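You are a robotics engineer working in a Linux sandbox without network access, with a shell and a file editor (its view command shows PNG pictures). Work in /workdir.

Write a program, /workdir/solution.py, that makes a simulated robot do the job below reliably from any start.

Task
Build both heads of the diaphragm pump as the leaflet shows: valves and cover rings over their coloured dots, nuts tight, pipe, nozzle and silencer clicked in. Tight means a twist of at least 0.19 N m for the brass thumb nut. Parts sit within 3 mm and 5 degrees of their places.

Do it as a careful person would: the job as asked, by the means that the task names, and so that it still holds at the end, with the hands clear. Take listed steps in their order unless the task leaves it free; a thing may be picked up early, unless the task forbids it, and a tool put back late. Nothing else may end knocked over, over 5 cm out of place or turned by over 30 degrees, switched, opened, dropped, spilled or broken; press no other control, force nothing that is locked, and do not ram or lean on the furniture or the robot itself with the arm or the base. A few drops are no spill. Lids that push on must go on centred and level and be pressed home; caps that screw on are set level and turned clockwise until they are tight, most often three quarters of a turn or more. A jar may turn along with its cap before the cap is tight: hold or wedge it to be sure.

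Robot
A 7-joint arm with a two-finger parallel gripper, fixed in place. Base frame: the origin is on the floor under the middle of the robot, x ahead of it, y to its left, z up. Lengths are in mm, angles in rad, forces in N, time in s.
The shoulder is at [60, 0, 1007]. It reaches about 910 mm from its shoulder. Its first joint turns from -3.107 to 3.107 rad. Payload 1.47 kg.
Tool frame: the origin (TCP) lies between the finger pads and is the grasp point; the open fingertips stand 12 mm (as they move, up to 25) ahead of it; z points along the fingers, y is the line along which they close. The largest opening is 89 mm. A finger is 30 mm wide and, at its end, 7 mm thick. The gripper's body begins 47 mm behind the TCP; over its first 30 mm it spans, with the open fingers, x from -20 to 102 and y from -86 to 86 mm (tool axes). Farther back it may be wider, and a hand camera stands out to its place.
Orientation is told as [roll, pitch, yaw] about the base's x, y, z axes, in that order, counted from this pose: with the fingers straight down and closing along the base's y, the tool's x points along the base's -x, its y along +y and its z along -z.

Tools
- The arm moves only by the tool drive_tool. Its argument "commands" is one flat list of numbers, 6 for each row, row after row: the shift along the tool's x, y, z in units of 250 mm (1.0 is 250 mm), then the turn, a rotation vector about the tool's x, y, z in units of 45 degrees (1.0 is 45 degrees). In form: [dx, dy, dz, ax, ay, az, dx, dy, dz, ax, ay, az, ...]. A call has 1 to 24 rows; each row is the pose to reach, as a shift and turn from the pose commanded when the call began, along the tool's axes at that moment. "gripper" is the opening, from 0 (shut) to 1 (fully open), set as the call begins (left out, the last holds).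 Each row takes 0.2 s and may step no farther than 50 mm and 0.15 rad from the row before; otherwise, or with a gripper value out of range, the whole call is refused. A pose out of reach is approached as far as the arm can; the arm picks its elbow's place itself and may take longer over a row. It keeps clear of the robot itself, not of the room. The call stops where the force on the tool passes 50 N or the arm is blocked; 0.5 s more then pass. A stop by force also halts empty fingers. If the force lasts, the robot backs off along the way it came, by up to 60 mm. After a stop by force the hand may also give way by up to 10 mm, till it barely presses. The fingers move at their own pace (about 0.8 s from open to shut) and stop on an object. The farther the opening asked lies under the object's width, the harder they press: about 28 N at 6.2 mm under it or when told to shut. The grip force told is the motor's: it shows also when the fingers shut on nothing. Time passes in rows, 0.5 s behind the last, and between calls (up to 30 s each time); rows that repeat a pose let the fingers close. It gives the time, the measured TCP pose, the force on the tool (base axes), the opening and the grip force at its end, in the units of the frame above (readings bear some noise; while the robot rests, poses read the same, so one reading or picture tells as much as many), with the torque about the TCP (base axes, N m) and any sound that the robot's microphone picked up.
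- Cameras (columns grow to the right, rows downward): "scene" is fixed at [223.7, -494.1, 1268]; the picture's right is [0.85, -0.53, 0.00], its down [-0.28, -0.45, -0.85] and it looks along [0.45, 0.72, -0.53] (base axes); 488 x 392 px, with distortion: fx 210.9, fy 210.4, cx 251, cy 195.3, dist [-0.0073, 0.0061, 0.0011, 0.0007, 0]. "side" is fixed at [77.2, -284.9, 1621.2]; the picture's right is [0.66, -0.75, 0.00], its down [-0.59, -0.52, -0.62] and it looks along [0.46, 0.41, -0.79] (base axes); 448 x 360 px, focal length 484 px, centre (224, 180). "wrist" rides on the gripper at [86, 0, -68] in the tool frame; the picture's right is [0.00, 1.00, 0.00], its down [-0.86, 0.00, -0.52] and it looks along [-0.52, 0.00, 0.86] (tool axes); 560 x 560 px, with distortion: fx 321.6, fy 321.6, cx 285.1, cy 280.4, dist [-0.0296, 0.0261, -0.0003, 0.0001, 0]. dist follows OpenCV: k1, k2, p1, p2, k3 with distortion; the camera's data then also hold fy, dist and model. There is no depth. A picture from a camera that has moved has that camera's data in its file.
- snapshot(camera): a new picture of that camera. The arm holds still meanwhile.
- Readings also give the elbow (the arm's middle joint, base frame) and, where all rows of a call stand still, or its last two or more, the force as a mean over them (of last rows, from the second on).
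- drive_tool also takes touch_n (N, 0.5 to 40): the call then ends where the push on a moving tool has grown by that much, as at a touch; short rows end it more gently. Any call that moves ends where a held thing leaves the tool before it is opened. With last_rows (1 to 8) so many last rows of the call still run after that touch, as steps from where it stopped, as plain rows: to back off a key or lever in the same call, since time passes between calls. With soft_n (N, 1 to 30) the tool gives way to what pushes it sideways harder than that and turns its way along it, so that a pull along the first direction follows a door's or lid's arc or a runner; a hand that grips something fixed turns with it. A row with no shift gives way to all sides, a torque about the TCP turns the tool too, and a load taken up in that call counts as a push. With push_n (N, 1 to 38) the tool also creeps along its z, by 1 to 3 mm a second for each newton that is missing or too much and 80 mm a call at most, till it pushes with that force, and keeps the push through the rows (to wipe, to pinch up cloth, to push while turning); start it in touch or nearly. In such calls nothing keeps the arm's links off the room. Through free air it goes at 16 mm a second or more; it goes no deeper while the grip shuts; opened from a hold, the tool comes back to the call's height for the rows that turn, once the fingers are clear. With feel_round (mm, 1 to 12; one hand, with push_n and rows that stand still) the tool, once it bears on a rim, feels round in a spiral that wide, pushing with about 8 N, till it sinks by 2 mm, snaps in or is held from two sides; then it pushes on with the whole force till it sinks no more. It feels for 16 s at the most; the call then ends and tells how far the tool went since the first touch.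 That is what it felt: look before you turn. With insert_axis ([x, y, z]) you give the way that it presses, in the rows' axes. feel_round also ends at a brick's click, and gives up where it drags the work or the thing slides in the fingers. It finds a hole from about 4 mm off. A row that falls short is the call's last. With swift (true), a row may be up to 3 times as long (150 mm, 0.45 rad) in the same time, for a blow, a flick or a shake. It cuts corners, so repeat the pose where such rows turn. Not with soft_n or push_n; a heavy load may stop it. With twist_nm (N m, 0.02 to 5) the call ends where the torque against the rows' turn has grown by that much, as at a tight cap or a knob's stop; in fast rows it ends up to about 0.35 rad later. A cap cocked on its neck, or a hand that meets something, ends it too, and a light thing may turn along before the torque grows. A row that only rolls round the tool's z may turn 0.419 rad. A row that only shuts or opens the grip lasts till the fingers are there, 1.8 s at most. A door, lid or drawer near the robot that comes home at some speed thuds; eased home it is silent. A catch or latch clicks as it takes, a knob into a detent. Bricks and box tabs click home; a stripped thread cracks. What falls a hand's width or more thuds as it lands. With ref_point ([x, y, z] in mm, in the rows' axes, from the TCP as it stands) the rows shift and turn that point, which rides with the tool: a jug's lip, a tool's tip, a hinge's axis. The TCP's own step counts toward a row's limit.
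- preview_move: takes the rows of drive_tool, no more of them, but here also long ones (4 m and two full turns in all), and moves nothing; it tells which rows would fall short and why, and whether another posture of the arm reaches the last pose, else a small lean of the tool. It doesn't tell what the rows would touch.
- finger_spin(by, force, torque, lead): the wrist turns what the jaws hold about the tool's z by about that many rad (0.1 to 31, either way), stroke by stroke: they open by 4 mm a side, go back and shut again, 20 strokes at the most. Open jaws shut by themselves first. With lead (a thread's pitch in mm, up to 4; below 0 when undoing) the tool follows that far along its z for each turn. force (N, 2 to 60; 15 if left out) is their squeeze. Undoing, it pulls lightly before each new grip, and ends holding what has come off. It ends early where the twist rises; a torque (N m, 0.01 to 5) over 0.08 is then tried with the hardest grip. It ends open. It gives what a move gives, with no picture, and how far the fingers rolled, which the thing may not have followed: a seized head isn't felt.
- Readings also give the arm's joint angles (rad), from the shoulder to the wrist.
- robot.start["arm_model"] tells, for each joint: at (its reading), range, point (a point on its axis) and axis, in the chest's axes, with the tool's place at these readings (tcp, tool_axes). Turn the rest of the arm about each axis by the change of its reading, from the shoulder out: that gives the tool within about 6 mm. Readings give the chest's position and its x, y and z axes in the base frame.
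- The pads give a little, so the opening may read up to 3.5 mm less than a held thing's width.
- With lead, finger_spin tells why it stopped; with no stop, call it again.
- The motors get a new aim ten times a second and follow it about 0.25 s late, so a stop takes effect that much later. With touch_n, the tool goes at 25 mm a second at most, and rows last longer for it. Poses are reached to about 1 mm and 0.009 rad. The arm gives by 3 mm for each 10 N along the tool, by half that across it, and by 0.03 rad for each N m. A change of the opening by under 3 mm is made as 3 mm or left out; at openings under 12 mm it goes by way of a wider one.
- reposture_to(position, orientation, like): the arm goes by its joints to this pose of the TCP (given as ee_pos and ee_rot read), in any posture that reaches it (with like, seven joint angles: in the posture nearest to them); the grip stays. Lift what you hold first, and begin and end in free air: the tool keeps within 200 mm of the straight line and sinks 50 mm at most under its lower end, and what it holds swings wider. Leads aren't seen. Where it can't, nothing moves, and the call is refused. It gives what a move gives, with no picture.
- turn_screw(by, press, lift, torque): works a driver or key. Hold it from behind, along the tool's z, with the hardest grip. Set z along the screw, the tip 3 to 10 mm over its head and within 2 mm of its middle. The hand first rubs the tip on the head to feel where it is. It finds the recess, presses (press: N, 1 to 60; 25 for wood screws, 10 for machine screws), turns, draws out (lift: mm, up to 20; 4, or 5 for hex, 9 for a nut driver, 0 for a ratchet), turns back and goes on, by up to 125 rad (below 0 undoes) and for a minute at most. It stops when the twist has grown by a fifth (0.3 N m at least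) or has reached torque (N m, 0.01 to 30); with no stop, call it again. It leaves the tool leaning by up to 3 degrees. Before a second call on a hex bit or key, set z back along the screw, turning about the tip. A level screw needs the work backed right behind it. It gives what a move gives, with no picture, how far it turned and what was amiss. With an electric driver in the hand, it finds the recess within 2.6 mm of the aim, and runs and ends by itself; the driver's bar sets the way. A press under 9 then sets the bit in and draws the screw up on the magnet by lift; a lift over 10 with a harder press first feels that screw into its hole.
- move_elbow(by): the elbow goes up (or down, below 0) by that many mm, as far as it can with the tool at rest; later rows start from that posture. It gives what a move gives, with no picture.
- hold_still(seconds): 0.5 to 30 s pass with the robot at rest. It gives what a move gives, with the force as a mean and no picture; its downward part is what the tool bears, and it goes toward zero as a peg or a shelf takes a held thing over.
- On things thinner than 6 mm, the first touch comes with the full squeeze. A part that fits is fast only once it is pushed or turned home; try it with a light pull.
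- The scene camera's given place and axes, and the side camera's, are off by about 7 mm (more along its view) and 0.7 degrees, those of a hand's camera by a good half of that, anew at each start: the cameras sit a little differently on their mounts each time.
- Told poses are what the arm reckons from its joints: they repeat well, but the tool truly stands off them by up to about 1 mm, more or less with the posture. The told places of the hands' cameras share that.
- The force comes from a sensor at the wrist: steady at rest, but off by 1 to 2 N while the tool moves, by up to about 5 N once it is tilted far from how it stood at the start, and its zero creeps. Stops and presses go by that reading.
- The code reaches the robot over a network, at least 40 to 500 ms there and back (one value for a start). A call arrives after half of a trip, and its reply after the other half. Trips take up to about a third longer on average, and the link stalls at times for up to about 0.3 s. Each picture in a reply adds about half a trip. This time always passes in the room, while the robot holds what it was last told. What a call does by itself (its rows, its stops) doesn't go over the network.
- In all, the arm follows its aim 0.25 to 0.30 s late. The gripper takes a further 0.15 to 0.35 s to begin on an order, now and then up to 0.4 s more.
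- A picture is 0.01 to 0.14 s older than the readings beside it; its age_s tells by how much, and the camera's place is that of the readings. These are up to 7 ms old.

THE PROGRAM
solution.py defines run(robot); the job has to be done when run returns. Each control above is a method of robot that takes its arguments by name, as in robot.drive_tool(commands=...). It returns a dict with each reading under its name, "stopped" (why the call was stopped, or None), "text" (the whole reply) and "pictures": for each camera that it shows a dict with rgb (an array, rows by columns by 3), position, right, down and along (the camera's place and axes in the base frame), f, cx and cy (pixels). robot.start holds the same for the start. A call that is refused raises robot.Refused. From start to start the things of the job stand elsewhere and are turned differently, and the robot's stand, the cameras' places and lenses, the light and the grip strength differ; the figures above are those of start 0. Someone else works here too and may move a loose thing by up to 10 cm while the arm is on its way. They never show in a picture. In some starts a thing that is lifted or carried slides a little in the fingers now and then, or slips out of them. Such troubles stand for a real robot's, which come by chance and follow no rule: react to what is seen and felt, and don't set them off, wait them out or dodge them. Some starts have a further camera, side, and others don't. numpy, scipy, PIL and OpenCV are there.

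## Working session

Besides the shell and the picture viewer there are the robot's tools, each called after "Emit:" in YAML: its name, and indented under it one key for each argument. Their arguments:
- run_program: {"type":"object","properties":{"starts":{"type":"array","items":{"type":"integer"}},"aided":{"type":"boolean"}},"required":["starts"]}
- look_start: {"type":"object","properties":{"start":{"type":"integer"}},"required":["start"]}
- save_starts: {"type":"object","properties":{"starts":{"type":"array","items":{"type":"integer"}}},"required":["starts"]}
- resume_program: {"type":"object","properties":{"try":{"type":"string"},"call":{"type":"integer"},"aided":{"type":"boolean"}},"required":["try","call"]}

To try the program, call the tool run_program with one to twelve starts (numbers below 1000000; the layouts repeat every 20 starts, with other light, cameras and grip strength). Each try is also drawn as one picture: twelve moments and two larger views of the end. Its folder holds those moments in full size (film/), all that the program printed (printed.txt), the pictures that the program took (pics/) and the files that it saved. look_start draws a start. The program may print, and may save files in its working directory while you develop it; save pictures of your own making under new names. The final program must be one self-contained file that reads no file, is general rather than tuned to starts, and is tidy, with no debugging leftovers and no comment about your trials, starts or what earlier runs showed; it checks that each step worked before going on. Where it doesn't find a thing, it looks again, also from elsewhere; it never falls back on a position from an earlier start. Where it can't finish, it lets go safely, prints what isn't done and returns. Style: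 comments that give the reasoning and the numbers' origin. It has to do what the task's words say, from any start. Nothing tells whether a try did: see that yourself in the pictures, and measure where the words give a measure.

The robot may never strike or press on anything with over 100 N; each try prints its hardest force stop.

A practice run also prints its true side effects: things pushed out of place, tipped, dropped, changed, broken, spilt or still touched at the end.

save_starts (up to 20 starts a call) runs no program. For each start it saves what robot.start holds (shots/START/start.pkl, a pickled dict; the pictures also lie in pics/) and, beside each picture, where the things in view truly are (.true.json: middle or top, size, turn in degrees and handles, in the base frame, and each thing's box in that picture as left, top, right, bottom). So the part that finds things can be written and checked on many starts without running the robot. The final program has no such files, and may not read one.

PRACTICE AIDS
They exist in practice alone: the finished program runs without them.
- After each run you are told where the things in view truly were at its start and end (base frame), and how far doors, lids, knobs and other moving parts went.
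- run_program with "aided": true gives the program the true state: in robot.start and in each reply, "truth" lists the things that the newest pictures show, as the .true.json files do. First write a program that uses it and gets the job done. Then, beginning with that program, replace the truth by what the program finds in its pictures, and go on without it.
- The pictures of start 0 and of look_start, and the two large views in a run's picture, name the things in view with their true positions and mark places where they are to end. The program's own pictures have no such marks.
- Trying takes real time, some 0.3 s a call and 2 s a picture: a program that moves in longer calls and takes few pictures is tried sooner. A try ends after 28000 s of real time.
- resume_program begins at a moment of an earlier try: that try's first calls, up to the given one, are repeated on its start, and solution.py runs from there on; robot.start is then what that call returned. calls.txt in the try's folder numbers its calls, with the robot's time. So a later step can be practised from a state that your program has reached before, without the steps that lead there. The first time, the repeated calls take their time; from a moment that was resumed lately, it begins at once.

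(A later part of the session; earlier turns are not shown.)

```bash
cd /workdir && cat src/40_arm.py src/50_planning.py
```

```text
# ---------------------------------------------------------------------------
# The arm
# ---------------------------------------------------------------------------

FULL_GAP = 89.0
EMPTY_GAP = 7.0                         # wider than a stud, narrower than any part
FINGERS_DOWN = np.diag([-1.0, 1.0, -1.0])
SHOULDER = np.array([60.0, 0.0, 1007.0])
SHORTEST, LONGEST = 150.0, 635.0        # the stretch that is used, short of the elbow's stops
LIGHT_TOUCH = 4.5                       # N; the reading is off by up to 2 N while the tool moves
FOREARM = surface(*post(0, 0, -250, 50, 60)[0], 40)
GIVE = np.array([0.15, 0.15, 0.3])      # mm for each N, by the data sheet


class Trouble(Exception):
    """A step did not go as it should."""


def tip_reach(gap):
    """How far the fingertips stand ahead of the TCP.

    The fingers swing on 55 mm links: 12 mm when open, 25 mm at the most.
    """
    return np.sqrt(55 ** 2 - (gap / 2 - 9) ** 2) - 30


@lru_cache(maxsize=None)
def hand_shape(gap):
    """The fingers and the body in the tool frame; the fingers' steps were measured by touch."""
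    tip, pad, widest = tip_reach(gap), gap / 2, 66 + 0.23 * gap
    solids = box((-20, -widest, -77), (20, widest, -47))
    for below, above, thick, wide in ((0, 6, 7, 15), (6, 42, 16, 15), (42, 55, 24, 20),
                                      (55, 59, 32, 20), (59, 63, 40, 20), (63, tip + 47, 48, 20)):
        outer = min(pad + thick, widest)
        if above > below:
            solids += box((-wide, pad, tip - above), (wide, outer, tip - below))
            solids += box((-wide, -outer, tip - above), (wide, -pad, tip - below))
    return Shape([], solids)


def hand_solids(gap):
    """The fingers, the body and the camera's bracket; the housing (felt at x = -56); the camera and the wrist."""
    return (hand_shape(gap).solids + box((20, -20, -77), (110, 20, -62)), box((-61, -62, -140), (45, 62, -77)),
            box((45, -20, -122), (110, 20, -77)) + box((-61, -62, -290), (45, 62, -140)))


@lru_cache(maxsize=None)
def hand_points(gap):
    """Points on the whole hand; near the fingers they are too close together to miss a stud."""
    return np.concatenate([surface(*solid, spacing)
                           for solids, spacing in zip(hand_solids(gap), (5, 7, 15)) for solid in solids])


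@lru_cache(maxsize=None)
def fingertip_points(gap):
    return hand_points(gap)[hand_points(gap)[:, 2] > tip_reach(gap) - 12]


@lru_cache(maxsize=None)
def hand_corners(gap):
    return np.concatenate([surface(*solid, 1000) for solids in hand_solids(gap) for solid in solids])


def tool_pose(position, yaw, pitch=0.0, roll=0.0):
    """The fingers point down; the camera looks toward yaw, and straight down at a pitch of 0.54."""
    return pose_of(position, Rotation.from_euler("ZYX", [yaw, pitch, roll]).as_matrix() @ FINGERS_DOWN)


def tool_angles(pose):
    """Yaw, pitch and roll."""
    return Rotation.from_matrix(pose[:3, :3] @ FINGERS_DOWN).as_euler("ZYX")


def bearing(position):
    return np.arctan2(position[1] - SHOULDER[1], position[0] - SHOULDER[0])


def radius_of(pose):
    return np.linalg.norm(pose[:2, 3] - SHOULDER[:2])


def angle_about(axis, start, end):
    return np.arctan2(axis @ np.cross(start, end), start @ end)


def posture(pose):
    """The joint angles for a tool pose with the elbow straight up, and the stretch of the two long links.

    Lengths and bends are from the arm's model. The forearm ends 76 mm off the
    tool's axis, on a side that depends on its own direction, hence the rounds.
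    """
    upper_arm, forearm = 297.7, 351.2
    fingers, wrist = pose[:3, 2], apply(pose, (0, 0, -246.7)) - SHOULDER
    ahead = unit(wrist * [1, 1, 0])
    for _ in range(5):
        outward = unit(ahead - (ahead @ fingers) * fingers)
        end = wrist - 76 * outward
        stretch, turn = np.linalg.norm(end), np.arctan2(end[1], end[0])
        at_shoulder, at_wrist = (np.arccos(np.clip((a * a + stretch ** 2 - b * b) / (2 * a * stretch), -1, 1))
                                 for a, b in ((upper_arm, forearm), (forearm, upper_arm)))
        slope = np.arccos(end[2] / stretch)
        upper, lower = slope - at_shoulder - 0.177, slope + at_wrist + 0.2225
        ahead = np.array([np.sin(lower) * np.cos(turn), np.sin(lower) * np.sin(turn), np.cos(lower)])
    roll = angle_about(ahead, np.array([-np.sin(turn), np.cos(turn), 0]), np.cross(ahead, fingers))
    return np.array([turn, upper, 0, lower - upper, roll, np.arccos(ahead @ fingers),
                     angle_about(fingers, outward, pose[:3, 0])]), stretch


def is_easy(pose):
    """Whether the arm holds the pose freely.

    Leaning back by 0.75, the elbow meets the mast on the robot's stand. The wrist
    locks where the sixth joint is straight and flips over beyond that; the seventh stops at 3.05.
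    """
    joints, stretch = posture(pose)
    return (SHORTEST <= stretch <= LONGEST + 1 and joints[1] > -0.68
            and abs(joints[4]) < 1.7 and 0.3 < joints[5] < 2.6 and abs(joints[6]) < 2.9)


def arm_points(pose, gap):
    """Points on the hand, and on a forearm 120 mm thick, which comes low when the hand leans."""
    turn, upper, _, bend = posture(pose)[0][:4]
    forearm = frame(yaw=turn) @ tilted(0, upper + bend)
    outward = unit(forearm[:3, 2] - (forearm[:3, 2] @ pose[:3, 2]) * pose[:3, 2])
    forearm[:3, 3] = apply(pose, (0, 0, -246.7)) - 76 * outward
    return np.vstack([apply(pose, hand_points(round(gap))), apply(forearm, FOREARM)])


def drawn_in(pose, by):
    """The pose moved toward the robot on the level."""
    angle = bearing(pose[:3, 3])
    return frame(-by * np.cos(angle), -by * np.sin(angle)) @ pose


def within_reach(pose):
    """The pose moved toward the robot or away from it, as far as the arm's stretch needs."""
    for _ in range(3):
        stretch = posture(pose)[1]
        pose = drawn_in(pose, stretch - np.clip(stretch, SHORTEST + 5, LONGEST))
    return pose


def aimed_at(point, distance, wrist, pitch):
    """The tool pose whose camera looks at point from that distance, with about that angle in the last joint."""
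    camera = tool_pose((0, 0, 0), bearing(point) + PI - wrist, pitch) @ MOUNT
    return within_reach(frame(*(point - distance * camera[:3, 2] - camera[:3, 3])) @ camera @ inverse(MOUNT))


def path_between(start, goal, step, turn_step=0.12):
    """Poses on a straight line up to goal; the hand turns the way that the last joint allows."""
    angles = tool_angles(start)
    change, shift = tool_angles(goal) - angles, goal[:3, 3] - start[:3, 3]
    joints = posture(goal)[0] - posture(start)[0]
    change[0] = joints[0] - joints[6] + wrap(change[0] - joints[0] + joints[6])
    # The wrist, 250 mm behind the tool, cuts 3 mm off the arc where the fingers' direction turns by 0.3.
    lean = max(np.linalg.norm(pose[:2, 2]) for pose in (start, goal))
    sway = np.linalg.norm(change * (lean, 1, 1))
    count = int(np.ceil(max(np.linalg.norm(shift) / step, np.linalg.norm(change) / turn_step, sway / 0.3, 1)))
    return [tool_pose(start[:3, 3] + shift * share, *(angles + change * share))
            for share in np.arange(1, count + 1) / count]


class Arm:
    """Moves by absolute poses.

    Rows count from the commanded pose, which is kept as aim: the arm lands
    within 0.3 mm of it at random, so correcting by the readings would only add noise.
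    """

    def __init__(self, robot):
        self.robot = robot
        self.correction = np.eye(4)
        self.holds = False      # whether a part should be in the fingers
        self.snaps = 0          # how many push fits have been heard to snap
        # The tool's reading stands a steady millimetre or so off the pose that
        # the pictures tell; the first pictures measure that offset.
        self.offsets, self.offset = [], np.zeros(6)
        self.note(robot.start)

    def note(self, reply, aim=None):
        """Takes in a reply's readings. Returns why the call was stopped, or None."""
        self.reply = reply
        self.gap = reply["finger_gap"]
        self.force = np.array(reply["contact_force"], float)
        self.snaps += "snap" in str(reply.get("heard"))
        turn = Rotation.from_rotvec(self.offset[3:]) * Rotation.from_euler("xyz", reply["ee_rot"])
        self.pose = pose_of(np.array(reply["ee_pos"]) + self.offset[:3], turn.as_matrix() @ FINGERS_DOWN)
        self.aim = self.pose if aim is None or reply.get("stopped") else aim
        if self.holds and (self.gap < EMPTY_GAP or "left the tool" in (reply.get("stopped") or "")):
            self.holds = False
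            raise Trouble("the part slipped out of the fingers")
        return reply.get("stopped")

    @property
    def position(self):
        return self.pose[:3, 3]

    def look(self):
        """A picture, once the arm has come to rest."""
        self.note(self.robot.hold_still(seconds=0.5), self.aim)
        view = View(self.robot.snapshot(camera="wrist")["pictures"]["wrist"], self.gap, self.correction)
        read = Rotation.from_euler("xyz", self.reply["ee_rot"]).as_matrix() @ FINGERS_DOWN
        self.offsets.append(np.r_[view.tool[:3, 3] - self.reply["ee_pos"],
                                  Rotation.from_matrix(view.tool[:3, :3] @ read.T).as_rotvec()])
        log("    offset", self.offsets[-1] * [1, 1, 1, 1000, 1000, 1000])  #DEV
        self.pose = view.tool
        return view

    def drive(self, poses, **options):
        """One call through these poses. Returns why it stopped early, or None."""
        back = inverse(self.aim)
        rows = [np.r_[step[:3, 3] / 250, Rotation.from_matrix(step[:3, :3]).as_rotvec() / (PI / 4)]
                for step in (back @ pose for pose in poses)]
        reply = self.robot.drive_tool(commands=np.ravel(rows).tolist(), **options)
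        is_short = "out of reach" in reply["text"]
        stopped = self.note(reply, None if is_short or "push_n" in options else poses[-1])
        log("   drive", len(rows), options, self.position, self.position - poses[-1][:3, 3], self.force, self.gap, np.array(self.reply["joint angles"])[[2, 3, 6]], extra(self.reply))  #DEV
        if is_short:
            raise Trouble("a pose was out of reach")
        return stopped

    def move(self, goal, step=40.0, **options):
        """Goes to goal, step mm a row. Returns why it stopped early, or None."""
        while True:
            path = path_between(self.aim, goal, step)
            # The last pose is repeated, so that the lagging arm has arrived when it is read.
            stopped = self.drive(path + path[-1:] if len(path) < 24 else path[:22], **options)
            if stopped or len(path) < 24:
                return stopped

    def go(self, goal, step=40.0, **options):
        """A move on which nothing should be met."""
        stopped = self.move(goal, step, **options)
        if stopped:
            raise Trouble(f"a move was stopped: {stopped}")

    def shift(self, by):
        """Shifts the aim, so that a push which is already there is kept."""
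        return self.drive([frame(*by) @ self.aim] * 2)

    def set_gap(self, gap):
        self.drive([self.aim], gripper=float(np.clip(gap / FULL_GAP, 0, 1)))

    def swing(self, goal):
        """Goes to goal by the joints. Rows would let the elbow drift sideways and down."""
        self.offset = np.mean(self.offsets, axis=0) if self.offsets else self.offset
        read = pose_of(goal[:3, 3] - self.offset[:3], Rotation.from_rotvec(-self.offset[3:]).as_matrix() @ goal[:3, :3])
        try:
            stopped = self.note(self.robot.reposture_to(
                position=read[:3, 3].tolist(), orientation=tool_angles(read)[::-1].tolist(),
                like=posture(goal)[0].tolist()), goal)
        except self.robot.Refused:
            # Close to the robot there may be no way by the joints; rows steer the elbow round the mast.
            stopped = self.move(goal)
        log("   swing", self.position, self.position - goal[:3, 3], self.gap, np.array(self.reply["joint angles"]) - posture(goal)[0], self.reply["clock"], extra(self.reply))  #DEV
        if stopped:
            raise Trouble(f"a move was stopped: {stopped}")

    def glide(self, goal):
        """Swings to goal in legs so short that they stay within about 6 mm of the straight line."""
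        for pose in path_between(self.aim, goal, 120, 0.9):
            self.swing(pose)


# ---------------------------------------------------------------------------
# Choosing grips
# ---------------------------------------------------------------------------

HOVER = 25      # mm between the fingertips and a part while the camera looks at it
# The robot's own column, as wide as it looks in the pictures.
COLUMN = (Shape([], post(30, 0, 0, 1100, 110)), np.eye(4))


class Grip:
    """A way to hold a part: tool is the tool's pose in the part's frame, width what the fingers close on."""

    def __init__(self, kind, tool, width, margin, cost, is_upright=False, suits_fitting=False):
        self.kind, self.tool, self.width = kind, tool, width
        self.is_upright, self.suits_fitting = is_upright, suits_fitting
        self.opening, self.release = round(width + 2 * margin), round(width + 6)
        self.cost = cost + 0.4 * (6 - margin)

    def retreat(self, pose, room):
        """The shift that takes the fingertips room mm clear of the part at pose.

        It goes straight up, or else along the fingers, which may reach under the part.
        """
        tool = pose @ self.tool
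        way = np.array([0, 0, 1.0]) if self.is_upright else -tool[:3, 2]
        depth = np.max((apply(pose, self.kind.shape.skin) - apply(tool, (0, 0, tip_reach(self.width)))) @ way)
        return frame(*way * (depth + room))


@lru_cache(maxsize=None)
def upright_grips(kind):
    """The grips from above, the best first. The fingers close along the part's x (the pipe's y).

    The cost rises as the hold gets shallower, more slanted or more off
    centre. Only the plates can be taken off centre or with a roll.
    """
    grips = []
    rolls, alongs = ((0, -0.12, 0.12), (0, -25, 25)) if kind.is_plate else ((0,), (0,))
    yaws = (0,) if kind is PIPE else (PI / 2, -PI / 2) if kind.period == 2 * PI else (PI / 2,)
    pitches = np.arange(-5, 6) * 0.15
    for tips, margin, pitch, roll, along, yaw in product(kind.tips, (6, 3), pitches, rolls, alongs, yaws):
        # A rolled hand keeps its lower finger 2 mm off the bench.
        height = max(tips, 2 + abs(np.sin(roll)) * (kind.width / 2 + margin + 7))
        # A pitched hand moves sideways till the part is near the fingertips' lower corner.
        shift = along + np.clip(27 * pitch, -8, 8)
        tool = tool_pose((0, 0, height), yaw, pitch, roll) @ frame(shift, 0, -tip_reach(kind.width))
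        cost = 0.15 * (height - kind.tips[0]) + 6 * abs(pitch) + 20 * abs(roll) + 0.06 * abs(along)
        # A nut is spun about the tool's axis, so it has to be held square.
        suits_fitting = roll == 0 and along == 0 and abs(pitch) < (0.1 if kind is NUT else 0.2)
        grips.append(Grip(kind, tool, kind.width, margin, cost, True, suits_fitting))
    return sorted(grips, key=lambda grip: grip.cost)


def hold_grips(kind):
    """The grips from all round the holds; the hold lies depth mm up the pad and across mm off its middle."""
    for (point, axis, width), angle in product(kind.holds, np.arange(0, 2 * PI, 0.1)):
        hold = frame(*point) @ tilted(0, PI / 4 * axis) @ tool_pose((0, 0, 0), PI / 2, angle)
        off_centre = np.linalg.norm(point - kind.middle) / kind.radius
        for across, depth, margin in product((0, -5, 5, -8, 8, -11, 11), (3.5, 5, 8, 13), (6, 3)):
            tool = hold.copy()
            tool[:3, 3] = apply(hold, (across, 0, depth - tip_reach(width)))
            yield Grip(kind, tool, width, margin, 8 + 2 * off_centre + 6 / depth + 0.06 * abs(across))


def lean_cost(tool, width, bench):
    """How awkward the hand's lean is; infinite if its shut fingers or its camera would touch the bench."""
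    if tool[2, 2] > -0.3 or abs(tool[2, 1]) > 0.35:
        return np.inf
    lowest = tool[2, 3] + np.min(hand_corners(round(width)) @ tool[2, :3]) - bench
    return 2 * np.arccos(min(-tool[2, 2], 1)) ** 4 + np.exp(1.2 - lowest) if lowest > 1.2 else np.inf


def pose_cost(tool, gap, obstacles, target):
    """How awkward a tool pose is; infinite if it is out of reach or the hand would touch something.

    Everything stands on the bench, so the way straight down to a free pose is free too.
    target is the place that the camera should see from 30 mm higher.
    """
    if not is_easy(tool):
        return np.inf
    room = clearances(arm_points(tool, gap), obstacles, 14)
    if np.any(room < 1):
        return np.inf
    eye = apply(raised(tool, 30), MOUNT[:3, 3])
    hidden = any(shape.hides(apply(inverse(pose), [target]), apply(inverse(pose), eye), 0)[0]
                 for shape, pose in obstacles)
    return 3 * np.sum(np.exp(-room / 4)) + (posture(tool)[0][6] / 2.7) ** 4 + 3 * hidden


def passes_part(grip):
    """Whether the hand gets past the part itself, and the fingers then meet only its hold."""
    skin = apply(inverse(grip.tool), grip.kind.shape.skin)
    swept = np.vstack([skin + (0, 0, way) for way in range(0, 60, 6)])
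    return grip.is_upright or not (hand_shape(grip.opening).distances(swept, 2)
                                   or hand_shape(round(grip.width + 3)).distances(skin, 0.5))


class Site:
    """A place where the hand takes or leaves a part, with the things round it.

    frames are those of the part that its symmetry makes equal.
    """

    def __init__(self, kind, pose, obstacles, bench, seat=None):
        self.kind, self.pose, self.obstacles, self.bench, self.seat = kind, pose, obstacles, bench, seat
        self.frames = [pose @ frame(yaw=yaw) for yaw in np.arange(0, 2 * PI - 0.01, kind.period or PI / 12)]
        if kind.is_reversible and lean_of(pose) > 0.1:
            self.frames += [turned @ kind.flip for turned in self.frames]
        top = apply(pose, kind.shape.skin)[:, 2].max()
        self.target = np.r_[apply(pose, kind.middle)[:2], pose[2, 3] + seat.entry - kind.below + 1 if seat else top]
        self.neighbours = [thing for thing in obstacles if clearance(apply(pose, kind.shape.corners), [thing], 50) < 50]
        self.rated = {}

    def cost_of(self, grip, pose):
        tool, gap = pose @ grip.tool, grip.release if self.seat else grip.opening
        cost = lean_cost(tool, grip.width, self.bench)
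        # Most grips fail at the fingertips, which are quick to test.
        if cost == np.inf or clearance(apply(tool, fingertip_points(gap)), self.neighbours, 1) < 1:
            return np.inf
        cost += pose_cost(tool, gap, self.obstacles, self.target)
        if cost < np.inf and not grip.is_upright:
            cost += pose_cost(grip.retreat(pose, HOVER) @ tool, gap, self.obstacles, self.target) / 4
        return cost

    def rate(self, grip):
        """The cost of the grip here, and the part's frame in which it costs that."""
        if grip not in self.rated:
            self.rated[grip] = min(((self.cost_of(grip, pose), pose) for pose in self.frames), key=itemgetter(0))
        return self.rated[grip]


def pushing_poses(site, way):
    """Costs and tool poses in which the shut fingers stand just behind the part, to push it along the level way."""
    kind, foot = site.kind, foot_of(site.kind, site.pose)
    part = [(kind.shape, site.pose)]
    for yaw, pitch, roll in product(np.arange(12) * PI / 6, np.arange(-3, 4) * 0.33, np.arange(-2, 3) * 0.33):
        tool = tool_pose((0, 0, 0), np.arctan2(way[1], way[0]) + yaw, pitch, roll)
        tips = apply(tool, fingertip_points(0))
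        lowest = np.r_[tips[tips[:, 2] < tips[:, 2].min() + 4, :2].mean(axis=0), tips[:, 2].min()]
        shift = foot + (0, 0, 2.5) - lowest
        while clearance(tips + shift, part, 2.5) < 2.5:
            shift -= 2 * way
        tool = frame(*shift) @ tool
        if apply(tool, hand_corners(0))[:, 2].min() > foot[2] + 2 and clearance(tips + shift, site.neighbours, 1) == 1:
            cost = 2 * np.arccos(min(-tool[2, 2], 1)) ** 4 + pose_cost(tool, 0, site.obstacles + part, site.target)
            if cost < np.inf:
                yield cost, tool


class Plan:
    """The best upright grip that suits all the sites; poses are the part's frames there."""

    def __init__(self, sites):
        self.sites, self.cost, self.grip, self.poses = sites, np.inf, None, []
        is_fitting = any(site.seat for site in sites)
        for grip in upright_grips(sites[0].kind):
            if grip.suits_fitting or not is_fitting:
                cost = grip.cost
                for site in sites:
                    cost += site.rate(grip)[0] if cost < self.cost else 0
                if cost < self.cost:
                    self.cost, self.grip, self.poses = cost, grip, [site.rate(grip)[1] for site in sites]


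@lru_cache(maxsize=None)
def ways_to_rest(kind):
    """For each of its rests: all (cost, grip, part's frame) to hold it so over the origin of a bare bench."""
    grips, ways = upright_grips(kind) + list(hold_grips(kind)), []
    for tilts in kind.rests:
        rated = []
        for choice, tilt in enumerate(tilts):
            pose = resting(kind, tilted(tilt))
            rated += [(grip.cost + choice + lean_cost(turned @ grip.tool, grip.width, 0), grip, turned)
                      for turned in (pose, pose @ frame(yaw=PI)) for grip in grips]
        ways.append(sorted((way for way in rated if way[0] < np.inf), key=itemgetter(0)))
    return ways


def best_way(ways, site):
    """Of these ways to put a part down, the (grip, frame) that best suits taking it at site, or None."""
    least, best = np.inf, None
    for cost, grip, pose in ways:
        if cost < least and cost + site.rate(grip)[0] < least and passes_part(grip):
            least, best = cost + site.rate(grip)[0], (grip, pose)
    return best


@lru_cache(maxsize=None)
def turning_grips(kind, rest):
    """The best few grips to turn the part from that rest to the one before it, where nothing is in the way.

    A quarter turn needs the whole range of the hand: it leans about 60 degrees
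    with the camera up, and about 30 with the camera down.
    """
    after, before = ways_to_rest(kind)[rest - 1:rest + 1]
    onward = {grip: cost for cost, grip, _ in reversed(after)}
    both = sorted(((cost + onward[grip], grip) for cost, grip, _ in before if grip in onward), key=itemgetter(0))
    return list(islice((grip for _, grip in both if passes_part(grip)), 8))
```

```bash
cd /workdir && cat src/60_bench.py
```

```text
# ---------------------------------------------------------------------------
# What stands where
# ---------------------------------------------------------------------------

class Part:
    """A part that is not fitted yet; pocket is its place on the tray, as long as it stands there."""

    def __init__(self, kind, pose, pocket=None):
        self.kind, self.pose, self.pocket = kind, pose, pocket
        self.is_fast = False        # whether it has been screwed tight or has snapped in
        self.pressings = 0

    @property
    def is_upright(self):
        return lean_of(self.pose) < 0.1


def assembly_of(seats):
    shape = CASE
    for seat in seats:
        shape = shape.joined(seat.kind.shape, seat.offset)
    return shape


class Bench:
    """The poses of the crankcase, the tray, the leaflet and the parts.

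    The loose parts' poses are known; the lost ones have the pose where they were last, or None.
    """

    def __init__(self):
        self.steps, self.fitted = leaflet_steps(), []
        self.z, self.case, self.tray, self.leaflets = BENCH_Z, None, None, []
        self.is_measured = False        # whether z and the camera have been calibrated
        self.loose, self.lost = [Part(kind, None, np.array([x, y, TRAY_H])) for kind, x, y in POCKETS], []
        self.first_views, self.first_things, self.work_area = None, None, None
        self.searched = []      # places where a close look has found nothing
        self.barred = []        # poses at which a part could not be put down

    def open_seats(self):
        """Those of the first step that is not done."""
        steps = ([seat for seat in step if seat not in self.fitted] for step in self.steps)
        return next((seats for seats in steps if seats), [])

    def things(self, without=None, fitted=None):
        """The shapes and poses of all that the hand can pass over."""
        things = ([(assembly_of(self.fitted if fitted is None else fitted), self.case), (TRAY, self.tray)]
                  + [(part.kind.shape, part.pose) for part in self.loose if part is not without])
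        return [(shape, pose) for shape, pose in things if pose is not None]

    def walls(self):
        """What the hand has to go round."""
        return [(LEAFLET, pose) for pose in self.leaflets] + [COLUMN]

    def obstacles(self, without=None, fitted=None):
        return self.things(without, fitted) + self.walls()

    def middles(self):
        return np.array([apply(part.pose, part.kind.middle) for part in self.loose]
                        + [apply(self.case @ seat.pose, seat.kind.middle) for seat in self.fitted]).reshape(-1, 3)

    def take(self, part):
        self.loose, self.lost = ([other for other in parts if other is not part] for parts in (self.loose, self.lost))
        part.pocket = None

    def lose(self, part, pose):
        self.take(part)
        part.pose = pose
        self.lost.append(part)

    def leave(self, part, pose):
        self.take(part)
        part.pose = pose
        self.loose.append(part)

    # -- Reading a survey ---------------------------------------------------

    def find_case(self, views, correction):
        """Tries where it stood before, then the places that look like it, with the plates that it bears.

        The arm's errors differ with its posture, so each survey gets a camera
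        correction of its own, which is returned.
        """
        plates = [item for seat in self.fitted if seat.kind.is_plate
                  for item in shifted(seat.kind.patches, seat.offset)]
        pattern = Pattern(CASE_PATCHES + plates, DECK + 20 * bool(plates), 4, 2 * PI, (0.6, 1, 1), border=3)
        guesses = [pose for _, pose in candidates(views, pattern, self.z, 0.3)[:40]]
        for guess in guesses if self.case is None else [self.case] + guesses:
            found, case, share = calibrate(views, assembly_of(self.fitted), guess, correction, 1)
            log("   case?", guess[:2, 3], np.degrees(yaw_of(guess)), share, found[:3, 3])  #DEV
            # The pump shows over 0.8 of its edges, other places under 0.3.
            if share > 0.55:
                # A close look is better than a survey, which may be 3 mm off.
                if self.case is None or apart(case, self.case) > 4 or abs(yaw_of(inverse(case) @ self.case)) > 0.02:
                    self.case = frame(*case[:2, 3], self.z, yaw_of(case))
                return found
        raise Trouble("the crankcase was not found")

    def find_tray(self, views):
        """Finds the leaflet, and the tray with the parts that stand in it."""
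        others = [(assembly_of(self.fitted), self.case)]
        self.leaflets = find_leaflet(views, self.z, others, self.case) or self.leaflets
        others += self.walls()
        parts, shape, patches = [part for part in self.loose if part.pocket is not None], TRAY, TRAY_PATCHES
        for part in parts:
            shape = shape.joined(part.kind.shape, part.pocket)
            patches = patches + shifted(part.kind.patches, part.pocket)
        known = Fit(views, shape, self.tray, [3, 3, 0, 0, 0, 0.03], others) if self.tray is not None else None
        found = [(known.share, known.pose)] if known and known.share > 0.6 else find(
            views, shape, Pattern(patches, TRAY_H + 5, 4, 2 * PI), self.z, others, [self.case])
        if not found:
            raise Trouble("the tray was not found")
        self.tray = found[0][1]
        for part in parts:
            part.pose = self.tray @ frame(*part.pocket)

    def standing(self, views, kind):
        """Merits and poses of what looks like an upright part of that kind, and is not on the map."""
        return find(views, kind.shape, kind.pattern, self.z, self.obstacles(), (self.case, self.tray))

    def find_parts(self, views):
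        """Finds the parts as they were laid out; the larger go first, since they bear spots like the small ones."""
        wanted = [seat.kind for step in self.steps for seat in step]
        for kind in (BLUE_COVER, SILVER_COVER, BLOCK, NUT, GREEN_VALVE, RED_VALVE):
            log("  find", kind.name)  #DEV
            poses = [pose for _, pose in self.standing(views, kind)[:wanted.count(kind)]]
            self.loose += [Part(kind, pose) for pose in poses]
            self.lost += [Part(kind, None) for _ in range(wanted.count(kind) - len(poses))]
        self.first_views, self.first_things = views, self.things()
        # Whatever lies within the ring of these things is bench.
        corners = [apply(pose, (s * 210, 0, 0))[:2] for pose in self.leaflets for s in SIDES]
        self.work_area = cv2.convexHull(np.float32([pose[:2, 3] for _, pose in self.first_things] + corners))

    def check_parts(self, views):
        """Gives up the parts that a later survey doesn't show in their places."""
        for part in list(self.loose):
            fit = Fit(views, part.kind.shape, part.pose, [2, 2, 0, 0, 0, 0.02], self.obstacles(part),
                      level_pivot(part.kind, part.pose), (3, 2, 1.5))
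            log("   check", part.kind.name, part.pose[:2, 3], fit.step[:2], fit.share, fit.count)  #DEV
            if fit.share < 0.5 or np.linalg.norm(fit.step[:2]) > 4:
                self.lose(part, part.pose)

    def likely_feet(self, views, part):
        """Where to look for a lost part, the likeliest place first.

        That is where it seems to stand, or where its colours show now and didn't
        at first, on the bench or on top of something, not far from where it was last.
        """
        pattern, things = part.kind.pattern, self.things()
        scores, yaws = match_pattern(views, pattern, self.z, things + self.walls(), things)
        first_things = self.first_things
        before, _ = match_pattern(self.first_views, pattern, self.z, first_things + self.walls(), first_things)
        scores -= 0.5 * np.maximum(cv2.dilate(before, np.ones((5, 5))), 0)
        last = None
        rated = [(merit - 0.8, pose[:3, 3]) for merit, pose in self.standing(views, part.kind)]
        if part.pose is not None:
            last = foot_of(part.kind, part.pose)
            last[2] = min(last[2], ground(last[:1], last[1:2], self.z, things)[0])
            seats = [self.case @ seat.pose for seat in self.open_seats() if seat.kind is part.kind]
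            rated += [(0.3, last)] + [(0.6, foot_of(part.kind, seat)) for seat in seats if apart(seat, part.pose) < 8]
        for score, pose in peaks(scores, yaws, pattern, self.z, 0.15):
            if remoteness(pose, (self.case, self.tray)) < 0.5:
                foot = np.r_[pose[:2, 3], ground(pose[:1, 3], pose[1:2, 3], self.z, things)]
                rated.append((score - (0 if last is None else np.linalg.norm(foot - last) / 800), foot))
        rated = [(score - 0.3 * sum(np.linalg.norm(foot - other) < 8 for other in self.searched), foot)
                 for score, foot in rated]
        log("   likely", part.kind.name, [(round(float(a), 2), b.round().tolist()) for a, b in sorted(rated, key=itemgetter(0), reverse=True)[:5]])  #DEV
        return [foot for _, foot in sorted(rated, key=itemgetter(0), reverse=True)]

    # -- Choosing the next move ---------------------------------------------

    def site_of(self, part, fitted=None):
        return Site(part.kind, part.pose, self.obstacles(part, fitted), self.z)

    def seat_site(self, seat, part):
        return Site(seat.kind, self.case @ seat.pose, self.obstacles(part), self.z, seat)

    def seat_under(self, part):
        """The open seat that the part has already entered, or None."""
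        for seat in self.open_seats():
            off = inverse(self.case @ seat.pose) @ part.pose
            is_turned = part.kind.period and abs(wrap(yaw_of(off) * 2 * PI / part.kind.period)) > 0.2
            if (seat.kind is part.kind and part.is_upright and not is_turned
                    and np.linalg.norm(off[:2, 3]) < 3.5 and off[2, 3] < seat.rest + 2.5):
                return seat
        return None

    def choose(self):
        """A part for an open seat, and the plan to fit it (None if it has to be moved aside first).

        A fallen part goes first; then the one nearest to the crankcase, since
        the heads will only grow over it. One that is awkward to take waits till its neighbours are gone.
        """
        seats = self.open_seats()
        parts = sorted((part for part in self.loose if any(seat.kind is part.kind for seat in seats)),
                       key=lambda part: (part.is_upright, clearance(part.pose[None, :3, 3], [(CASE, self.case)], 1000)))
        if not parts:
            raise Trouble(f"no {seats[0].kind.name} was found")
        options = []
        for part in parts:
            source = self.site_of(part)
            plan = min((Plan([source, self.seat_site(seat, part)]) for seat in seats if seat.kind is part.kind),
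                       key=lambda plan: plan.cost)
            if not plan.grip and (not part.is_upright or Plan([source]).grip):
                return part, None
            if plan.grip and plan.grip.cost + source.rate(plan.grip)[0] < 4.5:
                return part, plan
            options.append((part, plan))
        part, plan = min(options, key=lambda option: option[1].cost)
        return part, plan if plan.grip else None

    def crowded_part(self):
        """A part that is clearly easier to take now than when its step comes, or None."""
        for number, step in enumerate(self.steps):
            built = [seat for earlier in self.steps[:number] for seat in earlier]
            for part in self.loose:
                if part.pocket is None and part.kind in [seat.kind for seat in step]:
                    later = Plan([self.site_of(part, built)]).cost
                    if later > 3 and Plan([self.site_of(part)]).cost < later - 1:
                        return part
        return None

    def free_spots(self, part):
        """Costs and poses of spots with room round them, well inside the work area and easy to reach."""
        obstacles, rated = self.obstacles(part), []
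        for x, y in product(range(0, 700, 20), range(-600, 600, 20)):
            spot, inside = frame(x, y, self.z), cv2.pointPolygonTest(self.work_area, (x, y), True)
            if inside > 15 and 280 < radius_of(spot) < 640 and all(apart(spot, other) > 90 for other in self.barred):
                room = clearance(np.array([[x, y, self.z + 10]]), obstacles, min(inside + 60, 110))
                if room > part.kind.radius + 6:
                    rated.append((0.001 * apart(spot, part.pose) - 0.05 * room, spot))
        spots = []
        for cost, spot in sorted(rated, key=itemgetter(0)):
            if all(apart(spot, other) > 45 for _, other in spots):
                spots.append((cost, spot))
        return spots[:14]

    def place_for(self, part, grip, pose, rest=None):
        """The best place to leave the part from that grip, or None; pose is its frame over the bench's origin.

        With rest given, the next move counts too: fitting the part, or turning it further.
        """
        seat = next(seat for step in self.steps for seat in step if seat.kind is part.kind and seat not in self.fitted)
        obstacles, target = self.obstacles(part), self.seat_site(seat, part)
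        sites = [(cost, Site(part.kind, spot @ frame(yaw=yaw) @ pose, obstacles, self.z))
                 for cost, spot in self.free_spots(part) for yaw in np.arange(16) * PI / 8]
        rated = sorted(((cost + site.cost_of(grip, site.pose), site) for cost, site in sites), key=itemgetter(0))
        rated, options = [(cost, site) for cost, site in rated if cost < np.inf], []
        for cost, site in rated if rest is not None else ():
            if len(options) < 6:
                cost += (min(site.rate(onward)[0] for onward in turning_grips(part.kind, rest)) if rest
                         else Plan([site, target]).cost)
                options += [(cost, site)] if cost < np.inf else []
        return min(options or rated, key=itemgetter(0))[1].pose if rated else None

    def plan_aside(self, part):
        """A grip, and the part's frames where it lies and on a free spot; or None if it can't be taken.

        It ends as nearly upright as one grip can turn it.
        """
        source = self.site_of(part)
        for rest, ways in enumerate(ways_to_rest(part.kind)):
            grip, pose = best_way(ways, source) or (None, None)
            end = self.place_for(part, grip, pose, rest) if grip else None
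            if end is not None:
                log("   aside plan", rest, grip.cost, source.rate(grip)[0], grip.width, [np.degrees(tool_angles(q @ grip.tool)).round() for q in (source.rate(grip)[1], end)])  #DEV
                return grip, source.rate(grip)[1], end
        return None

    def plan_push(self, part):
        """The tool's poses before and after a push that slides the part toward the open, or None."""
        site, skin = self.site_of(part), apply(part.pose, part.kind.shape.skin)
        least, best, first_room = np.inf, None, clearance(skin, site.obstacles, 1)
        for angle in np.arange(16) * PI / 8:
            way = np.array([np.cos(angle), np.sin(angle), 0])
            for cost, start in pushing_poses(site, way):
                for length in range(10, 71, 10):
                    room, end = clearance(skin + length * way, site.obstacles, 50), frame(*length * way) @ start
                    inside = cv2.pointPolygonTest(self.work_area, tuple(site.target[:2] + length * way[:2]), True)
                    if room < first_room - 1.5 or inside < -10 or pose_cost(end, 0, site.obstacles, site.target) > 20:
                        break
                    if cost - 0.3 * room - 0.05 * length < least:
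                        least, best = cost - 0.3 * room - 0.05 * length, (start, end)
        return best

    def neighbours(self, part):
        """The loose parts that may keep the fingers off it, the nearest first."""
        skin = apply(part.pose, part.kind.shape.skin)
        rated = [(clearance(skin, [(other.kind.shape, other.pose)], 40), other) for other in self.loose]
        return [other for room, other in sorted(rated, key=itemgetter(0)) if room < 40 and other is not part]
```

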